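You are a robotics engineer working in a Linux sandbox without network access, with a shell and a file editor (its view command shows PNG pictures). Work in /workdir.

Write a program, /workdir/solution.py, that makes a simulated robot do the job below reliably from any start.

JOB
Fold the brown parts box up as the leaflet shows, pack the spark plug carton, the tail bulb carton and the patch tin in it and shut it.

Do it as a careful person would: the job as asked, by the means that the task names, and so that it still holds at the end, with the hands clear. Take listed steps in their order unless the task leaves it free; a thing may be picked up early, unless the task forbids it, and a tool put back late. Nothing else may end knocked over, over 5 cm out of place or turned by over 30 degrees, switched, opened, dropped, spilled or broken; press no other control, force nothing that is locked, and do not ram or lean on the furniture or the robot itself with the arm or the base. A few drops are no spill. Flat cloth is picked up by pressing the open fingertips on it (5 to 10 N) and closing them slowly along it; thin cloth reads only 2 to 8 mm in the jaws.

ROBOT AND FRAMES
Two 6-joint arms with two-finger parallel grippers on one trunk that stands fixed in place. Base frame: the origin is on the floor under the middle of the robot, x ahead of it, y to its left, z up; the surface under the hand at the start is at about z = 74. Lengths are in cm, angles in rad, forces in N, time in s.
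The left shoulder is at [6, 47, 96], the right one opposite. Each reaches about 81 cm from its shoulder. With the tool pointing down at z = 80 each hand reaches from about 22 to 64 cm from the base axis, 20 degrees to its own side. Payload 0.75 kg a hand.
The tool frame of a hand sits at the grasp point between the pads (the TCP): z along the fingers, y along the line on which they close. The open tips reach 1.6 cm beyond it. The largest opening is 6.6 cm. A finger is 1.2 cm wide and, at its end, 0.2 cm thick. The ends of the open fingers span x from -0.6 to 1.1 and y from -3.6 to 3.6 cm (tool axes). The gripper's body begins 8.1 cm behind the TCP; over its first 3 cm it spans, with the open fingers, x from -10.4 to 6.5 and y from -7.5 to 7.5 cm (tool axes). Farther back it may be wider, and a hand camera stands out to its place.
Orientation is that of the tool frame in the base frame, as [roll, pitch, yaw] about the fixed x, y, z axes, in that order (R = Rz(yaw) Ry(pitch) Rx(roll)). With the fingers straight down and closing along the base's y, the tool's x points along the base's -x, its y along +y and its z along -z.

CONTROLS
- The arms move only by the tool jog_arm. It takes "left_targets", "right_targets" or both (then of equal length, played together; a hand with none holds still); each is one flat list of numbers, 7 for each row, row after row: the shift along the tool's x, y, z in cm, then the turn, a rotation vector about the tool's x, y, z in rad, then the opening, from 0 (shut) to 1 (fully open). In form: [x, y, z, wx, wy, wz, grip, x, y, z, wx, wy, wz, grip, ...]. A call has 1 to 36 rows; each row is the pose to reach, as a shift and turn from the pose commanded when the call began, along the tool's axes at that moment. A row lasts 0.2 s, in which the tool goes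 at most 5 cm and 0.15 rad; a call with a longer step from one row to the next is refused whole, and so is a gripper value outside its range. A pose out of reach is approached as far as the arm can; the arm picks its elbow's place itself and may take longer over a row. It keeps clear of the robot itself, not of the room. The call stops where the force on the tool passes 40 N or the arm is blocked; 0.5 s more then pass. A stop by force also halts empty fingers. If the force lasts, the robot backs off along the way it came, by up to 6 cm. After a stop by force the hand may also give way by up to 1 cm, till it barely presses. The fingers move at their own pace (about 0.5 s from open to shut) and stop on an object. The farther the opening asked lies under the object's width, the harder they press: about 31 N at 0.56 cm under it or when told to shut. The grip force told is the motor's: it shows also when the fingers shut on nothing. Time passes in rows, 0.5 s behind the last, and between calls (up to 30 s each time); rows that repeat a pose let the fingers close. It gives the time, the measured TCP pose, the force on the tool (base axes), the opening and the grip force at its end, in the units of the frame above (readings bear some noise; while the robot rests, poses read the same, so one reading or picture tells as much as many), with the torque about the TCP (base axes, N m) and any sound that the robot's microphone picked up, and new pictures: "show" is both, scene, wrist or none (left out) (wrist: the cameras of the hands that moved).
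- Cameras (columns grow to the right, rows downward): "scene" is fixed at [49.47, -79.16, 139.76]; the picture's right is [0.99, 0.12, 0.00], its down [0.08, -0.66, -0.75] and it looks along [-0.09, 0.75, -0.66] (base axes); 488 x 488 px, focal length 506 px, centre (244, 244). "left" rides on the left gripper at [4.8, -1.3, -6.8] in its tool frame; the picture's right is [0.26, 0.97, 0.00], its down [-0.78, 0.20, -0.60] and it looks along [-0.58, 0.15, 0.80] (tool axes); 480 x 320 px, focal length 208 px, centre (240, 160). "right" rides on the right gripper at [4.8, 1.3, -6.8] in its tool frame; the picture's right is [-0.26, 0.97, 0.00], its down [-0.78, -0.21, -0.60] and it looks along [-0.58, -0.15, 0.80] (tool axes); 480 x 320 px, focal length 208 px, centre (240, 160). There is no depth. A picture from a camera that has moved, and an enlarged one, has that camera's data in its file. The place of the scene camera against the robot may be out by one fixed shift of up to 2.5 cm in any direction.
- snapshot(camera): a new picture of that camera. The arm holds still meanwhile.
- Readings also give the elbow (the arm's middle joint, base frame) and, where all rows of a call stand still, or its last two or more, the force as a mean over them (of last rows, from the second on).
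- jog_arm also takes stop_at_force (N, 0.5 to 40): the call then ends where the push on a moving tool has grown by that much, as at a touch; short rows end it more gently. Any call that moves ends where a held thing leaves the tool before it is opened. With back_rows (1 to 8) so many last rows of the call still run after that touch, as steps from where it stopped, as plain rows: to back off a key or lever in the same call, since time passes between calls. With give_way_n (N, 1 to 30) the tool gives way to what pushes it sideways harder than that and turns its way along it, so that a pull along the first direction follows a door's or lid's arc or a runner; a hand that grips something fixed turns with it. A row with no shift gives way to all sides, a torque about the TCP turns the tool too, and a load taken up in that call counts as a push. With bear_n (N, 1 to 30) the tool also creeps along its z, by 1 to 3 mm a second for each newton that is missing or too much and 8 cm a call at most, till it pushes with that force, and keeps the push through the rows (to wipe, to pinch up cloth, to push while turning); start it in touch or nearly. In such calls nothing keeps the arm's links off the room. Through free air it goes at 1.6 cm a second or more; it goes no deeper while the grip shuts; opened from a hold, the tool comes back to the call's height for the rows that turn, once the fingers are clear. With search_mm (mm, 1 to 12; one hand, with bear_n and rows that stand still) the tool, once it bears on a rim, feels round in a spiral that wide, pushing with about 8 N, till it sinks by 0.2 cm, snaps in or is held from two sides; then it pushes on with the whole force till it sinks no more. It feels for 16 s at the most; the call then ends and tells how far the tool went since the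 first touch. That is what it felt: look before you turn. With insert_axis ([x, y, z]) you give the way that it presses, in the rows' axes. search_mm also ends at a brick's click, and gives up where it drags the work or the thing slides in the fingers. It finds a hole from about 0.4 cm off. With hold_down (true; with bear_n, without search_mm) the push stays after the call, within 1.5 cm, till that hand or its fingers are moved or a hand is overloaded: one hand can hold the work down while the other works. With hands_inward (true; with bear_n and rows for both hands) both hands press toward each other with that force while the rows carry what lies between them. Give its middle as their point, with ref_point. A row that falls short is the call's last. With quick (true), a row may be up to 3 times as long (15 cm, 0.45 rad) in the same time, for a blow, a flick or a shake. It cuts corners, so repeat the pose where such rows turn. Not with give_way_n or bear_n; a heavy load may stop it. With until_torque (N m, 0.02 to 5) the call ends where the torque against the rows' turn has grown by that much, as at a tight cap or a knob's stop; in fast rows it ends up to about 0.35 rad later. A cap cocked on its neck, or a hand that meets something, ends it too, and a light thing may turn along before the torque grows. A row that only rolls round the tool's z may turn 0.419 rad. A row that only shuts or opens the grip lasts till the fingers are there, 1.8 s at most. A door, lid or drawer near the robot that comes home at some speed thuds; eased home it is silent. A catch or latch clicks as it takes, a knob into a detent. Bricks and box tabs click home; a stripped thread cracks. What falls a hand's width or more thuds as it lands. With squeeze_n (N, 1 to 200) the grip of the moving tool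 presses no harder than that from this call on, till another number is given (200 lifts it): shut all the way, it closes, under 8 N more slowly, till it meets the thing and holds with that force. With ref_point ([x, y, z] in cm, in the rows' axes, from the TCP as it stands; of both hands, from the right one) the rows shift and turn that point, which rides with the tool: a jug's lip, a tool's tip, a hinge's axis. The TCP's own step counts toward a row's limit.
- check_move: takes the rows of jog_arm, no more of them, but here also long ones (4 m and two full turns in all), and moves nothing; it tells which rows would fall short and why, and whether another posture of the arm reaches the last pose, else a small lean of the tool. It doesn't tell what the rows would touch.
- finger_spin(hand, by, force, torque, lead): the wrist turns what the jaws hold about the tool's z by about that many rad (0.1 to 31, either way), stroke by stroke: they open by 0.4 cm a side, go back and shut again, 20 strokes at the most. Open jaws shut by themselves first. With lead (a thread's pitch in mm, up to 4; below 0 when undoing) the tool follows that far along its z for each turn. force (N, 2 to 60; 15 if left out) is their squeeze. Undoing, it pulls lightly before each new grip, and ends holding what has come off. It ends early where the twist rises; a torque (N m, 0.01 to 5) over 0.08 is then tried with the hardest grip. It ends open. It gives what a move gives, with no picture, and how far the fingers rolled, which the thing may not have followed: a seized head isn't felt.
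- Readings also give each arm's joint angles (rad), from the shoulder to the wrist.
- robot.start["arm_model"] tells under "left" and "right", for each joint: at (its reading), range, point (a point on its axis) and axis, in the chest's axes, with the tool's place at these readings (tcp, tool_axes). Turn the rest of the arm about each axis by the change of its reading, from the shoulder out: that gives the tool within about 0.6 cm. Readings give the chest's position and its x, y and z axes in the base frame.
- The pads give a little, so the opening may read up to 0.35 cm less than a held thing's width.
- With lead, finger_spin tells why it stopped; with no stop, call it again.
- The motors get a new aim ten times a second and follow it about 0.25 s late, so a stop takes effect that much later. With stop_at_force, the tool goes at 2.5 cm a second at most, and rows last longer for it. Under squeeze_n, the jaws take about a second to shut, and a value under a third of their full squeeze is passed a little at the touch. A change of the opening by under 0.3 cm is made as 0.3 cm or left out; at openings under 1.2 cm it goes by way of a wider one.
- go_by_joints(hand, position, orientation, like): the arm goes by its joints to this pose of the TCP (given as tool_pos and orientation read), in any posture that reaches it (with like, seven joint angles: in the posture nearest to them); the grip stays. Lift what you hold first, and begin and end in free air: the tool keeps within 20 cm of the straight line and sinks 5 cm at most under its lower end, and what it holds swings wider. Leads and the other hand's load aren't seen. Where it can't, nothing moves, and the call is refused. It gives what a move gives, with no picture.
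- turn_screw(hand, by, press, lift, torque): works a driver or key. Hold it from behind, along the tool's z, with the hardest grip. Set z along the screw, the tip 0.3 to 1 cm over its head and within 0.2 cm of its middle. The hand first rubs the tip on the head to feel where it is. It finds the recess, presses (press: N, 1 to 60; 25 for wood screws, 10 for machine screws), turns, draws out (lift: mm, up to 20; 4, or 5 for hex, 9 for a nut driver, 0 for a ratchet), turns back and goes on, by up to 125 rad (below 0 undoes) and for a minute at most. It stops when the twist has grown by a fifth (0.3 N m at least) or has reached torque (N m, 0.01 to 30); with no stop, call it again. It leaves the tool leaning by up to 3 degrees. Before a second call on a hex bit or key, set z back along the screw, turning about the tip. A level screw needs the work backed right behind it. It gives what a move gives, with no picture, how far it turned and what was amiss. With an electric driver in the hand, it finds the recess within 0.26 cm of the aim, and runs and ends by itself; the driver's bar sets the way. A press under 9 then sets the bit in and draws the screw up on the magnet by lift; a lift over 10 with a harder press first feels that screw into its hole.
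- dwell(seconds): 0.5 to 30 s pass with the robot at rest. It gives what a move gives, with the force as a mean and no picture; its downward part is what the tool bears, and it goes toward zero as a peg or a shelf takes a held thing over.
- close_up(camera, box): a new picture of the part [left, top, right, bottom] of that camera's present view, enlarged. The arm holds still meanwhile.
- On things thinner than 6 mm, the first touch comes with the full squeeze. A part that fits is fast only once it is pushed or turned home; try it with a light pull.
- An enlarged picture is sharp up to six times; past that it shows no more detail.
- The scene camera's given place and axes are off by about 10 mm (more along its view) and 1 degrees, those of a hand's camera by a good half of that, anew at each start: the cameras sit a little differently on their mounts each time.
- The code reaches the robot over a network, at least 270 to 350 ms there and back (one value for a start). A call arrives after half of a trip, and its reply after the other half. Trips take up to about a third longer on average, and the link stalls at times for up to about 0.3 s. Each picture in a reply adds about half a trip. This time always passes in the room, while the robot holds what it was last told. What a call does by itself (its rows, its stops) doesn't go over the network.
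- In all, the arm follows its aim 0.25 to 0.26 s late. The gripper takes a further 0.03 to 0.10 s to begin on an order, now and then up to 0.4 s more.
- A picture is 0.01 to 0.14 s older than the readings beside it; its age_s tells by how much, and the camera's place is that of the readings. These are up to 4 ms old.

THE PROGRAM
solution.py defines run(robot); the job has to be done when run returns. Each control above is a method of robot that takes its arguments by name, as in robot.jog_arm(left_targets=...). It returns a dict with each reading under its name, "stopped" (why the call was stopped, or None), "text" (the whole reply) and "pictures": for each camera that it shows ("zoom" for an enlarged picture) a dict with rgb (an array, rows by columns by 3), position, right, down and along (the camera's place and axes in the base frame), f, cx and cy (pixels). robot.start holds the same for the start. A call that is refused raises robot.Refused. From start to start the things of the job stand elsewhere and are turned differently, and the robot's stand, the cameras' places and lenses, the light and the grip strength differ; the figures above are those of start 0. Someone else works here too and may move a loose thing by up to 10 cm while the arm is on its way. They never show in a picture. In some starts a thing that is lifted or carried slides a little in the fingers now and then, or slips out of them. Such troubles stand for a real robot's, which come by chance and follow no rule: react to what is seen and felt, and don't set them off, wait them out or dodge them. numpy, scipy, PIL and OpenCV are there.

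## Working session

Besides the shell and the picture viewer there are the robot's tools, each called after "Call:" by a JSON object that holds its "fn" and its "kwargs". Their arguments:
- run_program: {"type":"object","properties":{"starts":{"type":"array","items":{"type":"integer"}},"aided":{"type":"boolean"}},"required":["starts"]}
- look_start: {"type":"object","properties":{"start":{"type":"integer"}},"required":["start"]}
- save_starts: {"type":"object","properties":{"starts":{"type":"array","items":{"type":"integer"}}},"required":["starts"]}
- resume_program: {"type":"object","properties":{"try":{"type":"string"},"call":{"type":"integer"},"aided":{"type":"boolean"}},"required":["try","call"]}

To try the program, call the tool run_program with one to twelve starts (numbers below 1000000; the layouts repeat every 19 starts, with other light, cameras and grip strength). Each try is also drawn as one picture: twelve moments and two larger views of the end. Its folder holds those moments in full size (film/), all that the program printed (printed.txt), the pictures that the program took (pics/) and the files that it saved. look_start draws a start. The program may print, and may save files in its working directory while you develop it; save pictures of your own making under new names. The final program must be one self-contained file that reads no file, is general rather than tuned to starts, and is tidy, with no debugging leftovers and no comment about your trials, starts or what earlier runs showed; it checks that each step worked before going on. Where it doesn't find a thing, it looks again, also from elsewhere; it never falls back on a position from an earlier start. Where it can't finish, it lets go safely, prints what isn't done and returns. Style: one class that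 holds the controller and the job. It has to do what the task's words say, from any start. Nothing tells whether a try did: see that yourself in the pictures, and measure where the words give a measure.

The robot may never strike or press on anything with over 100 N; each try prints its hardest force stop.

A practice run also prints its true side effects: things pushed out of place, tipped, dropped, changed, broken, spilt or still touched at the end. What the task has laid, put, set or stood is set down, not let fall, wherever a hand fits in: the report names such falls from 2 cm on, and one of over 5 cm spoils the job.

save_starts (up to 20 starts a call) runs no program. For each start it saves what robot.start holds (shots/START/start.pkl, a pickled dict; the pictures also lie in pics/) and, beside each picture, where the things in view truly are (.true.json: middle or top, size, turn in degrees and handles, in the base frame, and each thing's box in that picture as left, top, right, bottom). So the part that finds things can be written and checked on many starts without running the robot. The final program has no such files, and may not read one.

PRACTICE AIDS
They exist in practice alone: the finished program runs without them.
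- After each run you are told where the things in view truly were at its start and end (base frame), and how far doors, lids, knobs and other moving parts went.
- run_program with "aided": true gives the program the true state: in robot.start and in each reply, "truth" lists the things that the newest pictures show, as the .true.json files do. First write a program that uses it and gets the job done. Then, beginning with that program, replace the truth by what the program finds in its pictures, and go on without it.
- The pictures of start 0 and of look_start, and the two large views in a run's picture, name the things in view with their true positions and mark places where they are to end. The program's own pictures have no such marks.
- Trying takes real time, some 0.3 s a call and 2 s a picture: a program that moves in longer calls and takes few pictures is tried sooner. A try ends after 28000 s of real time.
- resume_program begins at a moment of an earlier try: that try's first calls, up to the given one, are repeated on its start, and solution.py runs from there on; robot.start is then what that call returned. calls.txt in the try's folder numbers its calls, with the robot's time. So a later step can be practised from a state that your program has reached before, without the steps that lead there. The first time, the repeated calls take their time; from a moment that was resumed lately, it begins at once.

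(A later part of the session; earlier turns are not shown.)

```bash
cd /workdir; cat src/a_head.py src/b_sight.py
```

```text
"""Folds the parts box as its leaflet shows, packs three things in it and shuts it.

Lengths are in cm and forces in N; angles are in degrees, except joint angles and rotation vectors.
The work frame is the base frame, mirrored in y where needed so that the lid lies towards -y.
The box frame has its origin on the table under the middle of the floor, Y towards the lid, X across.
"""
import re
from collections import namedtuple
from types import SimpleNamespace as Record

import cv2
import numpy as np
from scipy.spatial.transform import Rotation

rad, deg, norm = np.radians, np.degrees, np.linalg.norm


def vec(*values):
    return np.array(values, float)


def rotation(vector):
    return cv2.Rodrigues(np.asarray(vector, float))[0]


def turn_between(start, end):
    """The rotation vector from one orientation to another, in the axes of the first."""
    return Rotation.from_matrix(start.T @ end).as_rotvec()


def about_y(angle):
    c, s = np.cos(angle), np.sin(angle)
    return np.array([[c, 0, s], [0, 1, 0], [-s, 0, c]])


def about_z(angle):
    c, s = np.cos(angle), np.sin(angle)
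    return np.array([[c, -s, 0], [s, c, 0], [0, 0, 1]])


def polar(length, angle):
    return length * vec(np.cos(rad(angle)), np.sin(rad(angle)))


def bearing(vector):
    return deg(np.arctan2(vector[1], vector[0]))


def wrapped(angle, period=360):
    return (angle + period / 2) % period - period / 2


UP = vec(0, 0, 1)
TABLE = 74.0

# ---------------------------------------------------------------------------------------------- the arms

UPPER_ARM, FOREARM, HAND = vec(5.95, 0, 30), 30.0, 19.97
JOINT_LOW, JOINT_HIGH = vec(-3.05, -1.81, .035, -3.05, -1.83, -3.05), vec(3.05, 1.22, 3.1, 3.05, 2.2, 3.05)
JOINT_STIFFNESS = vec(43, 215, 215, 78, 37, 10.4)            # N m / rad
JOINT_SAG = vec(0, 2.6, 2.0, 5, 3, 0) / 1000                 # rad per N m of the arm's own weight
JOINT_DRAG = vec(1.3, 1, 3, 1.5, 3, 1) / 1000                # rad of lag from friction ...
JOINT_DRAG_LOADED = vec(0, 1.65, 1, 0, 0, 0) / 1000          # ... and its growth per N m of load
OPEN = 6.6
TIP = vec(.35, 0, 1.65)                                      # the end of the shut fingers, in tool axes

Way = namedtuple("Way", "pos rot width force", defaults=(None,) * 4)


def links(shoulder, q):
    """The TCP's place and orientation, and the point and axis of each joint."""
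    waist = about_z(q[0])
    upper = waist @ about_y(q[1])
    fore = upper @ about_y(q[2])
    rolled = fore @ about_z(q[3])
    tool = rolled @ about_y(q[4]) @ about_z(q[5])
    elbow = shoulder + upper @ UPPER_ARM
    wrist = elbow + fore[:, 2] * FOREARM
    return Record(pos=wrist + tool[:, 2] * HAND, rot=tool, elbow=elbow, wrist=wrist,
                  crook=shoulder + upper[:, 2] * UPPER_ARM[2],
                  points=np.array([shoulder, shoulder, elbow, wrist, wrist, wrist]),
                  axes=np.array([UP, waist[:, 1], waist[:, 1], fore[:, 2], rolled[:, 1], tool[:, 2]]))


def posture(shoulder, pos, rot):
    """The joint angles for a pose of the TCP, or None where it is out of reach."""
    wrist = pos - rot[:, 2] * HAND - shoulder
    upper, crook = norm(UPPER_ARM), np.arctan2(UPPER_ARM[0], UPPER_ARM[2])
    cosine = (wrist @ wrist - upper ** 2 - FOREARM ** 2) / (2 * upper * FOREARM)
    if abs(cosine) > 1:
        return None
    bend = np.arccos(cosine)
    waist = np.arctan2(wrist[1], wrist[0])
    lean = np.arctan2(norm(wrist[:2]), wrist[2]) - np.arctan2(FOREARM * np.sin(bend), upper + FOREARM * cosine)
    hand = (about_z(waist) @ about_y(lean + bend)).T @ rot
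    q = vec(waist, lean - crook, bend + crook, np.arctan2(hand[1, 2], hand[0, 2]),
            np.arccos(np.clip(hand[2, 2], -1, 1)), np.arctan2(hand[2, 1], -hand[2, 0]))
    return q if ((JOINT_LOW < q) & (q < JOINT_HIGH)).all() else None


def own_weight(arm):
    """The torque (N m) that the weight of the arm, given by its links, puts on each joint."""
    masses = ((.48, arm.elbow, 2), (.85, (arm.elbow + arm.wrist) / 2, 3), (.95, arm.wrist + 8 * arm.rot[:, 2], 5))
    return sum(-.0981 * kg * np.cross(arm.axes, place - arm.points)[:, 2] * (np.arange(6) < carriers)
               for kg, place, carriers in masses)


def tool_rot(heading, tilt=0, roll=0):
    """The tool pointing down, leaning by tilt towards the heading, with its jaws across that heading.
    The roll raises the finger on the left of the heading."""
    return (about_z(rad(heading)) @ rotation([rad(roll), 0, 0]) @ about_y(-rad(tilt)) @ np.diag([-1., 1, -1]))


# ----------------------------------------------------------------------------------------------- the box

BOARD = .3
WALL = 5.1                                                   # from crease to crease
LID = 14.3
FRONT = 7.65                                                 # from the middle to the front and back creases
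SIDE = 9.65

Panel = namedtuple("Panel", "parent hinge outward outline")


def blank_panels():
    """The flat blank: each panel with its parent, its crease and its outline, anticlockwise."""
    def whole(*half):
        return [*half, *((-x, y) for x, y in half[::-1])]

    panels = {
        "floor": (None, (0, 0), (0, 1), whole((9.65, -7.65), (9.65, 7.65))),
        "front": ("floor", (0, -7.65), (0, -1), whole((9.72, -12.85), (9.72, -7.65))),
        "top": ("front", (0, -12.78), (0, -1), whole((9.33, -13.44), (9.33, -12.78))),
        "inner": ("top", (0, -13.44), (0, -1), whole((8.98, -18.35), (9.3, -13.44))),
        "back": ("floor", (0, 7.65), (0, 1), whole((9.62, 7.65), (9.62, 12.75))),
        "lid": ("back", (0, 12.75), (0, 1), whole((9.23, 12.75), (9.23, 27.1))),
        "flap": ("lid", (0, 27.05), (0, 1), whole((8.72, 27.05), (7.57, 31.45))),
    }
    halves = {
        "side": ("floor", (9.65, 0), (1, 0), [(9.65, -7.3), (14.72, -7.3), (14.72, 7.3), (9.65, 7.3)]),
        "front ear": ("side", (0, -7.3), (0, -1),
                      [(9.95, -13.25), (13.5, -13.25), (14.5, -11.25), (14.5, -7.3), (9.95, -7.3)]),
        "back ear": ("side", (0, 7.3), (0, 1), [(9.95, 7.3), (14.5, 7.3), (14.5, 11.25), (13.5, 13.25), (9.95, 13.25)]),
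        "wing": ("lid", (9.2, 0), (1, 0), [(9.2, 13.35), (10.6, 13.85), (11.8, 14.95), (12.7, 16.5), (13.47, 18.2),
                                           (13.47, 24.8), (9.2, 26.4)]),
        "tab": ("inner", (0, -18.35), (0, -1), [(3.75, -18.68), (6.8, -18.68), (7, -18.35), (3.58, -18.35)]),
    }
    for hand, sign in (("near", 1), ("far", -1)):
        for name, (parent, hinge, outward, outline) in halves.items():
            panels[f"{hand} {name}"] = (f"{hand} side" if parent == "side" else parent, vec(*hinge) * (sign, 1),
                                        vec(*outward) * (sign, 1), (np.array(outline) * (sign, 1))[::sign])
    return {name: Panel(parent, vec(*hinge, BOARD / 2), vec(*outward, 0), np.array(outline, float))
            for name, (parent, hinge, outward, outline) in panels.items()}


PANELS = blank_panels()


def panel_frames(pose, folds):
    """Where each panel's flat coordinates lie in the work frame, as rotations and shifts."""
    frames = {None: (about_z(rad(pose[2])), vec(pose[0], pose[1], TABLE))}
    for name, panel in PANELS.items():
        rot, shift = frames[panel.parent]
        fold = rotation(vec(panel.outward[1], -panel.outward[0], 0) * rad(folds[name]))
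        frames[name] = (rot @ fold, shift + rot @ (panel.hinge - fold @ panel.hinge))
    return tuple(np.array([frames[name][part] for name in PANELS]) for part in (0, 1))


def rim_samples(spacing=.6):
    """Points along the rim of both faces of each panel: panel index, point, outward direction, rim direction."""
    samples = []
    for index, panel in enumerate(PANELS.values()):
        for start, end in zip(panel.outline, np.roll(panel.outline, -1, 0)):
            length = norm(end - start)
            along = (end - start) / length
            for distance in np.linspace(.35, length - .35, int(length / spacing)) if length > 1.2 else ():
                samples += [(index, vec(*(start + along * distance), face), vec(along[1], -along[0], 0), vec(*along, 0))
                            for face in (0, BOARD)]
    return Record(**dict(zip(("panel", "point", "outward", "along"), map(np.array, zip(*samples)))))


RIM = rim_samples()


def on_lid(back, lid, along=LID, flap=0, down=0, out=0):
    """(Y, z) of a point that lies along the lid, down the flap, and out from the panel's middle plane."""
    last = back + lid + (flap if down else 0)
    return vec(FRONT, BOARD / 2) + polar(WALL, back) + polar(along, back + lid) + polar(down, last) + polar(out, last - 90)

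# ----------------------------------------------------------------------------------------------- pictures

Thing = namedtuple("Thing", "size hue place")                # hue: OpenCV range; place: (X, Y) in the box
THINGS = {
    "patch tin": Thing(vec(7.5, 4.6, 2.0), (55, 92), (4.1, .8)),
    "tail bulb carton": Thing(vec(5.8, 2.8, 2.6), (98, 125), (-5.0, .8)),
    "spark plug carton": Thing(vec(8.5, 2.4, 2.4), (17, 34), (-.9, .8)),
}


def estimate(residuals, spread, start=None, weight=1.0, rounds=3):
    """Robust Gauss-Newton fit of values expected within spread of zero. Returns them and their information."""
    values = np.zeros(len(spread)) if start is None else start
    for _ in range(rounds):
        misses = residuals(values)
        slopes = np.array([residuals(values + step) - misses for step in np.diag(spread * 1e-4)]) * 1e4
        weighted = slopes * weight / (1 + misses ** 2)
        information = weighted @ slopes.T + np.eye(len(spread))
        values = values - spread * np.linalg.solve(information, weighted @ misses + values / spread)
    return values, information / np.outer(spread, spread)


def shifted(camera, error):
    return camera[0] + error[:3], rotation(error[3:]) @ camera[1]


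def project(view, camera, points):
    """The pixels and depths of points."""
    seen = (points - camera[0]) @ camera[1]
    return seen[..., :2] / np.maximum(seen[..., 2:], .5) * view.focus + view.centre, seen[..., 2]


def sight_lines(view, camera, pixels):
    """The direction through each pixel, per unit of depth."""
    return np.c_[(pixels - view.centre) / view.focus, np.ones(len(pixels))] @ camera[1].T


def look_up(image, pixels, outside=0):
    """The values of a one-channel image at a table of pixels."""
    return cv2.remap(image, pixels.astype("f4"), None, cv2.INTER_LINEAR, borderValue=outside)


def placed(frames, panels, points, moved=True):
    return np.einsum("nij,nj->ni", frames[0][panels], points) + frames[1][panels] * moved


def hits_board(frames, origin, lines):
    """Which of the lines from the origin meet a panel."""
    hit = np.zeros(len(lines), bool)
    for panel, rot, shift in zip(PANELS.values(), *frames):
        start, ways = (origin - shift) @ rot, lines @ rot
        edges = np.roll(panel.outline, -1, 0) - panel.outline
        normals = edges[:, ::-1] * (1, -1) / norm(edges, axis=1)[:, None]
        normals = np.r_[np.c_[normals, np.zeros(len(edges))], [UP, -UP]]
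        limits = np.r_[(normals[:-2, :2] * panel.outline).sum(1), BOARD, 0]
        rates = ways @ normals.T + 1e-12
        reach = (limits - normals @ start) / rates
        hit |= np.where(rates < 0, reach, 0).max(1) < np.where(rates > 0, reach, np.inf).min(1)
    return hit


def silhouette(view, camera, frames):
    """The rim samples that bound the box in a picture, with their pixels, normals and pixels per cm."""
    points = placed(frames, RIM.panel, RIM.point)
    pixels, depths = project(view, camera, points)
    index = np.flatnonzero((depths > 4) & (pixels > 2).all(1) & (pixels < vec(*view.tint.shape[::-1]) - 3).all(1))
    points, pixels, scale = points[index], pixels[index], view.focus / depths[index]
    along = project(view, camera, points + .02 * placed(frames, RIM.panel[index], RIM.along[index], False))[0] - pixels
    outward = RIM.outward[index] + np.outer(RIM.point[index, 2] / BOARD * 2 - 1, UP)
    outward = project(view, camera, points + .02 * placed(frames, RIM.panel[index], outward, False))[0] - pixels
    normals = along[:, ::-1] * (1, -1) / (norm(along, axis=1)[:, None] + 1e-9)
    normals *= np.sign((normals * outward).sum(1))[:, None]
    free = norm(along, axis=1) > .005 * scale
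    for gap in (.02, .45):
        free &= ~hits_board(frames, camera[0], sight_lines(view, camera, pixels + normals * gap * scale[:, None]))
    return Record(index=index[free], pixels=pixels[free], normals=normals[free], scale=scale[free],
                  points=points[free])


def find_edges(view, camera, frames, reach):
    """The edges of brown board in a picture, within reach (cm) of where the silhouette is expected."""
    rim = silhouette(view, camera, frames)
    if not len(rim.index):
        return Record(index=rim.index, pixels=rim.pixels, normals=rim.normals, scale=rim.scale, visible=0)
    radius = np.clip(reach * rim.scale, 2.5, 30)[:, None]
    steps = np.arange(-np.ceil(radius.max()) - 3, radius.max() + 3.1, .5)
    line = rim.pixels[:, None] + rim.normals[:, None] * steps[:, None]
    tint, brown, hidden = look_up(view.tint, line), look_up(view.brown, line), look_up(view.hidden, line, 1)
    steps = steps[6:-6]
    fall = np.maximum(tint[:, 4:-8] - tint[:, 8:-4], 0) * (brown[:, :-12] > .5) * (brown[:, 12:] < .5)
    best = (fall * np.exp(-.5 * (steps / radius) ** 2) * (abs(steps) <= radius)).argmax(1)
    weights = (fall * (abs(steps - steps[best, None]) <= 1)) ** 2
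    offsets = weights @ steps / (weights.sum(1) + 1e-9)
    rows = np.arange(len(best))
    found = (fall[rows, best] > .15 * view.contrast) & (np.maximum(hidden[rows, best], hidden[rows, best + 12]) < .1)
    return Record(index=rim.index[found], pixels=(rim.pixels + rim.normals * offsets[:, None])[found],
                  normals=rim.normals[found], scale=rim.scale[found],
                  visible=(hidden[:, len(steps) // 2:len(steps) // 2 + 13].max(1) < .1).sum())


def align(views, pose, folds, spreads, reaches):
    """Fits the box's pose, some of its folds and the cameras' errors to the edges in the views.
    spreads: those of the pose, of the folds by name, and of each view's camera."""
    pose_spread, fold_spreads, camera_spreads = spreads
    first = 3 + len(fold_spreads)
    spread = np.concatenate([pose_spread, list(fold_spreads.values()), *camera_spreads])

    def state(values):
        changed = {name: folds[name] + change for name, change in zip(fold_spreads, values[3:])}
        cameras = [shifted(view.camera, error) for view, error in zip(views, values[first:].reshape(-1, 6))]
        return pose + values[:3], {**folds, **changed}, cameras

    def misses(values):
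        *box, cameras = state(values)
        frames = panel_frames(*box)
        return np.concatenate([
            ((project(view, camera, placed(frames, RIM.panel[found.index], RIM.point[found.index]))[0] - found.pixels)
             * found.normals).sum(1) / (.4 + found.scale * max(.04, reach / 5))
            for view, camera, found in zip(views, cameras, edges)])

    values = np.zeros(len(spread))
    for reach in reaches:
        *box, cameras = state(values)
        edges = [find_edges(view, camera, panel_frames(*box), reach) for view, camera in zip(views, cameras)]
        values, information = estimate(misses, spread, values, weight=.2)
    pose, folds, cameras = state(values)
    matched = (abs(misses(values)) < 2).sum()
    doubt = np.sqrt(np.diag(np.linalg.inv(information)))
    return Record(pose=pose, folds=folds, cameras=cameras, matched=matched, information=information,
                  share=matched / max(1, sum(found.visible for found in edges)),
                  doubt=doubt[:3], fold_doubt=dict(zip(fold_spreads, doubt[3:])))


def probes(view, frames, most=200):
    """Points a little inside and a little outside the box's silhouette in a view."""
    rim = silhouette(view, view.camera, frames)
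    some = slice(None, None, len(rim.index) // most + 1)
    across = np.c_[rim.normals[some], np.zeros(len(rim.index[some]))] @ view.camera[1].T
    return rim.points[some] - .6 * across, rim.points[some] + .6 * across


def agreement(view, inside, outside):
    """For each row of probes, how many more of them agree with the picture than not."""
    values = []
    for points in (inside, outside):
        pixels, depths = project(view, view.camera, points)
        values.append((look_up(view.evidence, pixels) * (depths > 2)).sum(1))
    return values[0] - values[1]


def search(view, pose, folds, span, turn):
    """The pose within span (cm) and turn (degrees) at which the box's silhouette fits a view best."""
    for spacing in (1.5, .5):
        inside, outside = (points - vec(*pose[:2], 0) for points in probes(view, panel_frames(pose, folds)))
        if not len(inside):
            break
        grid = np.arange(-span, span + .01, spacing)
        shifts = np.array([(pose[0] + x, pose[1] + y, 0) for x in grid for y in grid])[:, None]
        turns = np.arange(-turn, turn + .01, 3 * spacing)
        scores = np.array([agreement(view, *(points @ about_z(rad(angle)).T + shifts for points in (inside, outside)))
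                           for angle in turns])
        angle, shift = np.unravel_index(scores.argmax(), scores.shape)
        pose, span, turn = vec(*shifts[shift, 0, :2], pose[2] + turns[angle]), 2, 6
    return pose


def fit_thing(view, thing, floor):
    """Each patch of the thing's colour in a view that has its shape: (misfit in cm, x, y, heading)."""
    hue, saturation, value = cv2.split(cv2.cvtColor(view.balanced, cv2.COLOR_RGB2HSV))
    vivid = 165 if thing.hue[0] < 40 else 55
    mask = ((thing.hue[0] <= hue) & (hue <= thing.hue[1]) & (saturation > vivid) & (value > 25)).astype("u1")
    mask = cv2.morphologyEx(mask, cv2.MORPH_OPEN, np.ones((2, 2), "u1"), anchor=(0, 0))
    count, labels = cv2.connectedComponents(cv2.dilate(mask, np.ones((7, 7), "u1")))
    corners = np.array([(x, y, z) for x in (-.5, .5) for y in (-.5, .5) for z in (0, 1)]) * thing.size
    ways = np.array([polar(1, angle) for angle in range(0, 360, 10)])
    found = []
    for label in range(1, count):
        patch = np.argwhere((labels == label) & (mask > 0))[:, ::-1].astype(float)
        line = sight_lines(view, view.camera, patch.mean(0)[None])[0]
        depth = (TABLE + floor + thing.size[2] / 2 - view.camera[0][2]) / min(line[2], -1e-3)
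        scale = view.focus / depth
        if len(patch) < max(12, .15 * thing.size[1] * thing.size[2] * scale ** 2):
            continue
        middle, outline = view.camera[0] + line * depth, (patch @ ways.T).max(0) + .5

        def misses(values):
            points = corners @ about_z(rad(heading + values[2])).T + vec(*(middle[:2] + values[:2]), TABLE + floor)
            return ((project(view, view.camera, points)[0] @ ways.T).max(0) - outline) / (1 + .15 * scale)

        fits = []
        for heading in (0, 45, 90, 135):
            values = estimate(misses, vec(3, 3, 30), rounds=8)[0]
            fits.append((abs(misses(values)).mean() * (1 / scale + .15), *(middle[:2] + values[:2]), heading + values[2]))
        found.append(min(fits))
    return sorted(found)


class Miss(Exception):
    """A step did not come off."""


# turn from the blank's bearing, distance beyond it, height, spin, tilt, roll
SWEEP = ((0, 0, 20, 0, 30, 0), (8, 2, 15, 55, 20, 0), (4, 0, 13, 50, 15, -35), (0, -8, 15, 0, 55, 0),
         (-6, 2, 15, -45, 20, 0), (-4, 2, 13, -30, 15, 35), (0, 4, 12, 10, 15, 0))
```

```bash
cd /workdir; cat src/c_motion.py src/d_vision.py src/e_setup.py dev/h.py dev/x1.py tools/off.py
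```

```text
class BoxJob:
    """Drives the two arms through the job."""

    def __init__(self, robot):
        self.robot, self.reply = robot, robot.start
        self.clicks = 0
        self.scene_error = np.zeros(6)
        self.scene_picture = robot.start["pictures"].get("scene")
        self.pose, self.folds = vec(43, 5, 180), dict.fromkeys(PANELS, 0.0)
        self.places = {}
        self.take_arms(mirrored=False)

    # ------------------------------------------------------------------------------------------ readings

    def take_arms(self, mirrored):
        """Assigns the arm on the side of the box's front wall and the arm on the side of its lid."""
        self.mirror = vec(1, -1 if mirrored else 1, 1)
        self.arms = self.front_arm, self.lid_arm = [
            Record(name=name, side=side, shoulder=vec(6, 47 * side, 96), offsets=np.zeros(6), eye=np.zeros(6),
                   trim=np.zeros(6), heading=np.zeros(6), toe=TIP, width=OPEN)
            for name, side in zip(("right", "left") if mirrored else ("left", "right"), (1, -1))]
        for arm in self.arms:
            self.resync(arm)
            self.aim_at_rest(arm)

    def call(self, control, **arguments):
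        reply = getattr(self.robot, control)(**arguments)
        if "left_joint angles" in reply:
            self.reply = reply
        self.clicks += sum(line.count("click") for line in reply["text"].splitlines() if "heard" in line)
        return reply

    def joints(self, arm):
        """The joint angles as read."""
        angles = vec(*self.reply[arm.name + "_joint angles"])[[0, 1, 3, 4, 5, 6]]
        return angles * (vec(-1, 1, 1, -1, 1, -1) if arm.side > 0 else 1)

    def measured(self, arm):
        return links(arm.shoulder, self.joints(arm) + arm.offsets)

    def opening(self, arm):
        return self.reply[arm.name + "_width"]

    def box_rot(self):
        return about_z(rad(self.pose[2]))

    def from_box(self, *point):
        return vec(*self.pose[:2], TABLE) + self.box_rot() @ point

    def to_box(self, point):
        return (point - vec(*self.pose[:2], TABLE)) @ self.box_rot()

    # -------------------------------------------------------------------------------------------- motion

    def resync(self, arm):
        """Takes the pose that the arm rests in as the one it was last told."""
        q = self.joints(arm)
        told = links(arm.shoulder, q - JOINT_SAG * own_weight(links(arm.shoulder, q)))
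        arm.told = Way(*shifted((told.pos, told.rot), arm.trim), arm.width)

    def aim_at_rest(self, arm):
        now = self.measured(arm)
        arm.aim, arm.last = Way(now.pos, now.rot, arm.width, np.zeros(3)), self.joints(arm) + arm.offsets

    def command(self, arm, q, force, width):
        """The pose to tell so that the soft arm comes to the posture q and pushes with the force."""
        now = links(arm.shoulder, q)
        weight = own_weight(now)
        push = np.cross(now.axes, now.pos + now.rot @ arm.toe - now.points) @ force / 100
        q = q + push / JOINT_STIFFNESS
        arm.heading, arm.last = np.clip(arm.heading + (q - arm.last) / .002, -1, 1), q
        drag = arm.heading * (JOINT_DRAG + JOINT_DRAG_LOADED * abs(weight - push))
        told = links(arm.shoulder, q - arm.offsets + drag - JOINT_SAG * weight)
        return Way(*shifted((told.pos, told.rot), arm.trim), width)

    def rows(self, arm, ways, step, turn):
        """Commands that lead through the ways, in steps of at most step (cm) and turn (rad)."""
        start, path = arm.aim, []
        for way in ways:
            end = Way(*(old if new is None else new for old, new in zip(start, way)))
            spin = turn_between(start.rot, end.rot)
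            count = max(norm(end.pos - start.pos) / step, norm(spin) / turn, (norm(end.force) - norm(start.force)) / 3)
            for part in np.linspace(0, 1, max(1, int(np.ceil(count))) + 1)[1:]:
                q = posture(arm.shoulder, start.pos + (end.pos - start.pos) * part, start.rot @ rotation(spin * part))
                if q is None:
                    raise Miss("a place is out of reach")
                path.append((q, start.force + (end.force - start.force) * part, end.width))
            start = end
        arm.aim = start
        return [self.command(arm, *point) for point in path]

    def send(self, plans, rest=1, **options):
        """Plays the commands of one or both arms, given as pairs of arm and rows."""
        arms = [arm for arm, _ in plans]
        queue = [[rows[min(index, len(rows) - 1)] for _, rows in plans]
                 for index in range(max(len(rows) for _, rows in plans) + rest)]
        while queue:
            path, last = [], [arm.told for arm in arms]
            while queue and len(path) < 36:
                spins = [turn_between(old.rot, new.rot) for old, new in zip(last, queue[0])]
                parts = int(max(max(norm(new.pos - old.pos) / 4.5, norm(spin) / .145)
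                                for old, new, spin in zip(last, queue[0], spins))) + 1
                last = queue.pop(0) if parts == 1 else [
                    Way(old.pos + (new.pos - old.pos) / parts, old.rot @ rotation(spin / parts), old.width)
                    for old, new, spin in zip(last, queue[0], spins)]
                path.append(last)
            for arm, rows in zip(arms, zip(*path)):
                options[arm.name + "_targets"] = [float(value) for row in rows for value in (
                    *((row.pos - arm.told.pos) @ arm.told.rot * self.mirror),
                    *(turn_between(arm.told.rot, row.rot) * self.mirror * self.mirror[1]),
                    np.clip(row.width / OPEN, 0, 1))]
                arm.told, arm.width = rows[-1], rows[-1].width
            stopped = self.call("jog_arm", **options)["stopped"]
            if stopped:
                for arm in arms:
                    self.resync(arm)
                if "held thing" not in stopped:
                    for arm in arms:
                        self.aim_at_rest(arm)
                    raise Miss("the hand was stopped")
                queue[:0] = path[int(re.search(r"row (\d+)", stopped).group(1)) - 1:]

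    def move(self, arm, *ways, step=2.5, turn=.11, **options):
        self.send([(arm, self.rows(arm, ways, step, turn))], **options)

    def move_both(self, ways, step=2.5, turn=.11, **options):
        self.send([(arm, self.rows(arm, own, step, turn)) for arm, own in zip(self.arms, ways)], **options)

    def settle(self, arm):
        """Trims away what the arm, in free air, still lacks of its aim."""
        for _ in range(2):
            now = self.measured(arm)
            error = np.r_[arm.aim.pos - now.pos, now.rot @ turn_between(now.rot, arm.aim.rot)]
            if norm(error[:3]) < .15 and norm(error[3:]) < .012:
                return
            arm.trim += error * vec(.75, .75, .75, .5, .5, .5)
            q = posture(arm.shoulder, arm.aim.pos, arm.aim.rot)
            arm.last = q - .75 * (q - self.joints(arm) - arm.offsets)
            self.send([(arm, [self.command(arm, q, np.zeros(3), arm.width)])])

    def swing(self, arm, way, height):
        """Ways that rise to a height over the table, swing by the joints to the way's end and sink to it."""
        ends = [Way(vec(*end.pos[:2], max(end.pos[2], TABLE + height + TIP[2])), end.rot) for end in (arm.aim, way)]
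        first, last = (posture(arm.shoulder, end.pos, end.rot) for end in ends)
        if first is None or last is None:
            raise Miss("a place is out of reach")
        fine = [links(arm.shoulder, q) for q in np.linspace(first, last, 61)]
        for now, level in zip(fine, np.linspace(ends[0].pos[2], ends[1].pos[2], 61)):
            now.pos[2] = max(now.pos[2], level)
        effort = np.cumsum([0] + [max(norm(b.pos - a.pos) / 3.2, norm(turn_between(a.rot, b.rot)) / .12)
                                  for a, b in zip(fine, fine[1:])])
        picks = np.searchsorted(effort, np.linspace(0, effort[-1], int(effort[-1]) + 2)[1:-1])
        return [Way(force=np.zeros(3)), ends[0], *(Way(fine[i].pos, fine[i].rot, way.width) for i in picks), ends[1], way]

    def travel(self, arm, way, height=9.0):
        self.move(arm, *self.swing(arm, way, height), step=4, turn=.14)

    def rest_way(self, arm):
        return Way(vec(27, 46 * arm.side, 98), tool_rot(0, 10), OPEN)

    def park(self, arm, height=9.0):
        if norm(arm.aim.pos - self.rest_way(arm).pos) > 1:
            self.travel(arm, self.rest_way(arm), height)

    def way(self, arm, point, rot, width=None, force=(0, 0, 0), toe=TIP):
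        """The way that brings a point of the tool to a point of the box frame, pushing with a force in its axes."""
        arm.toe = toe
        return Way(self.from_box(*point) - rot @ toe, rot, width, self.box_rot() @ force)

    def reaching(self, arm, *points, heading=None):
        """The most upright orientation in which the arm reaches all of the points with ease."""
        heading = bearing(np.mean(points, 0) - arm.shoulder) if heading is None else heading
        for tilt in range(5, 50, 5):
            rot = tool_rot(heading, tilt)
            postures = [posture(arm.shoulder, point, rot) for point in points]
            if all(q is not None and q[2] > .95 and q[4] > .3 for q in postures):
                return rot
        raise Miss("a place is out of reach")

    # -------------------------------------------------------------------------------------------- vision

    def body(self, arm):
        """Spheres that cover an arm."""
        now, half = self.measured(arm), self.opening(arm) / 2
        tool = [((0, 0, -20), (0, 0, -11), 4), ((0, -7, -9.5), (0, 7, -9.5), 2.2), ((-9, 0, -10), (3, 0, -11), 2.5),
                ((5.5, 0, -9), (7, 0, -11), 3.4), ((.3, half, 1), (0, half + 1.5, -8), 1.2),
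                ((.3, -half, 1), (0, -half - 1.5, -8), 1.2)]
        bars = [(arm.shoulder - 12 * UP, arm.shoulder, 7), (arm.shoulder, now.crook, 4), (now.crook, now.elbow, 4.5),
                (now.elbow, now.wrist, 4), *((now.pos + now.rot @ a, now.pos + now.rot @ b, r) for a, b, r in tool)]
        return np.array([(*point, radius) for start, end, radius in bars
                         for point in np.linspace(start, end, int(1.5 * norm(end - start) / radius) + 2)])

    def camera_of(self, view, errors=None):
        """Where a view was taken from, given the arm's joint offsets and eye error, or the scene camera's error."""
        if view.arm is None:
            return shifted(view.given, self.scene_error if errors is None else errors)
        errors = np.r_[view.arm.offsets, view.arm.eye] if errors is None else errors
        read, true = links(view.arm.shoulder, view.joints), links(view.arm.shoulder, view.joints + errors[:6])
        place, axes = shifted(((view.given[0] - read.pos) @ read.rot, read.rot.T @ view.given[1]), errors[6:])
        return true.pos + true.rot @ place, true.rot @ axes

    def view_of(self, picture, arm=None):
        """A picture with its camera and with what it shows of brown board."""
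        axes = Rotation.from_matrix(np.stack([picture["right"], picture["down"], picture["along"]], 1)).as_matrix()
        view = Record(arm=arm, joints=arm and self.joints(arm), focus=picture["f"],
                      centre=vec(picture["cx"], picture["cy"]) - .5,
                      given=(self.mirror * picture["position"], self.mirror[:, None] * axes))
        view.camera = self.camera_of(view)
        rgb = cv2.GaussianBlur(picture["rgb"].astype("f4"), (0, 0), .7)
        hidden = np.zeros(rgb.shape[:2], "u1")
        spheres = np.concatenate([self.body(other) for other in self.arms])
        for (pixel, depth), radius in zip(zip(*project(view, view.camera, spheres[:, :3])), spheres[:, 3]):
            if depth > 2 * radius + 1:
                cv2.circle(hidden, tuple(int(value) for value in pixel), int(radius * view.focus / depth), 1, -1)
        warmth = (rgb[..., 0] - rgb[..., 2]) / (rgb[..., 0] + rgb[..., 2] + 20)
        plain = (abs(warmth) < .1) & (rgb.mean(2) > 45) & (rgb.mean(2) < 160) & (hidden == 0)
        grey = np.median(rgb[plain], 0) if plain.sum() > 500 else vec(90, 90, 90)
        rgb *= (grey.mean() / grey).astype("f4")
        view.balanced = np.clip(rgb, 0, 255).astype("u1")
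        view.tint = rgb[..., 0] - rgb[..., 2]
        warmth = view.tint / (rgb[..., 0] + rgb[..., 2] + 20)
        brown = (warmth > .11) & (rgb[..., 0] > rgb[..., 1]) & ((warmth < .55) | (rgb[..., 0] < 110))
        dark = cv2.morphologyEx(((rgb.max(2) < .55 * grey.mean()) & ~brown).astype("u1"), cv2.MORPH_OPEN,
                                np.ones((7, 7), "u1"))
        hidden |= cv2.dilate(dark, np.ones((5, 5), "u1"))
        view.brown, view.hidden = brown.astype("f4"), hidden.astype("f4")
        view.contrast = np.median(view.tint[brown]) if brown.any() else 50
        view.evidence = cv2.GaussianBlur(np.where(brown, 1, view.hidden - 1).astype("f4"), (0, 0), 2)
        return view

    def hand_view(self, arm):
        return self.view_of(self.call("snapshot", camera=arm.name)["pictures"][arm.name], arm)

    def scene_view(self, around=None, radius=30):
        """A new picture of the scene camera, enlarged around a point if one is given."""
        if around is None:
            self.scene_picture = self.call("snapshot", camera="scene")["pictures"]["scene"]
            return self.view_of(self.scene_picture)
        whole = self.view_of(self.scene_picture)
        pixel, depth = project(whole, whole.camera, around)
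        size = vec(*whole.tint.shape[::-1])
        half = int(min(radius * whole.focus / depth, size.min() / 2))
        middle = np.clip(pixel, half, size - half).astype(int)
        box = [int(value) for value in (*(middle - half), *(middle + half))]
        return self.view_of(self.call("close_up", camera="scene", box=box)["pictures"]["zoom"])

    def sweep_ways(self, arm):
        """Varied poses from which the hand's camera sees the flat blank."""
        middle = self.from_box(0, 4 - 9 * arm.side, 0) - arm.shoulder
        ways = []
        for turn, distance, height, spin, tilt, roll in SWEEP:
            heading = bearing(middle) + turn * arm.side
            for shorter in range(0, 20, 2):
                pos = vec(*(arm.shoulder[:2] + polar(min(norm(middle[:2]), 56) + distance - shorter, heading)), TABLE + height)
                rot = tool_rot(heading + spin * arm.side, tilt, roll * arm.side)
                q = posture(arm.shoulder, pos, rot)
                if q is not None and q[2] > .9 and q[4] > .35 and pos[0] < 52:
                    ways.append(Way(pos, rot, OPEN))
                    break
        return ways



# ======================================================================== practice harness
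import pickle, os, sys, time, traceback
np.set_printoptions(precision=2, suppress=True, linewidth=220)
TNAME={'front':'front wall','top':'wall top','inner':'inner wall','back':'back wall','lid':'lid','flap':'lid flap'}
class Dev(BoxJob):
    def __init__(s,robot):
        s.n=0; s.truth={}; s.log=[]; s.note(robot.start); super().__init__(robot)
    def note(s,r):
        s.seen={x['name'].replace('brown parts ','').replace('box ',''):x for x in r.get('truth') or []}; s.truth.update(s.seen)
    def call(s,control,**k):
        s.n+=1; r=super().call(control,**k); s.note(r)
        if r.get('stopped'): print(s.n,'STOPPED',r['stopped'][:70])
        for l in r['text'].split('\n'):
            if 'heard' in l or 'short' in l: print(s.n,'NOTE',l[:120])
        return r
    def true_pose(s):
        b=s.truth['box']; m=s.mirror[1]
        return vec(b['centre'][0],b['centre'][1]*m,(b['yaw'] if m>0 else 180-b['yaw'])%360)
    def tname(s,n):
        if n in TNAME: return TNAME[n]
        if ' ' not in n or 'tab' in n: return None
        h,p=n.split(' ',1); return ('right ' if (h=='near')==(s.mirror[1]>0) else 'left ')+{'wing':'lid wing'}.get(p,p)
    def true_folds(s): return {n:s.truth.get(s.tname(n),{}).get('now',0.) for n in PANELS}
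    def ang(s):
        sh=lambda n:''.join(w[0] for w in n.split()) if ' ' in n else n
        return ' '.join(f"{sh(n)}={a:.0f}" for n,a in s.true_folds().items() if abs(a)>1.5)
    def state(s): return {k:v for k,v in s.__dict__.items() if k not in('robot','log')}
    def save(s,name):
        pickle.dump(s.state(),open(name+'.pkl','wb')); print('saved',name,'at call',s.n)
    def load(s,f): s.__dict__.update(pickle.load(open(f,'rb')))
def run(robot):
    d=Dev(robot); D=[]
    d.move_both([d.swing(a,d.rest_way(a),9) for a in d.arms],step=4,turn=.14)
    if abs(wrapped(d.true_pose()[2]))<90: d.take_arms(True)
    d.pose=d.true_pose()
    def keep(cam,arm,**k):
        r=d.call('close_up' if k else 'snapshot',camera=cam,**k); D.append((r['pictures']['zoom' if k else cam],arm and arm.side,{k:v for k,v in d.reply.items() if k!='pictures'}))
    keep('scene',None)
    whole=d.view_of(D[0][0]); pixel,depth=project(whole,whole.camera,d.from_box(0,6,0)); half=int(min(30*whole.focus/depth,244)); m=np.clip(pixel,half,488-half).astype(int)
    keep('scene',None,box=[int(v) for v in(*(m-half),*(m+half))])
    for arm in d.arms:
        for w in d.sweep_ways(arm):
            d.travel(arm,w); keep(arm.name,arm); print(arm.name,d.joints(arm),d.measured(arm).pos-w.pos)
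        d.park(arm)
    pickle.dump((D,d.truth,d.mirror,d.pose),open('cal.pkl','wb')); print(d.reply['clock'])
# offline helpers
import glob
exec(''.join(open(f).read() for f in sorted(glob.glob('/workdir/src/*.py')))+open('/workdir/dev/h.py').read())
class Fake:
    def __init__(s,start): s.start=start
def start(i): return pickle.load(open(f'/workdir/shots/{i}/start.pkl','rb'))
```

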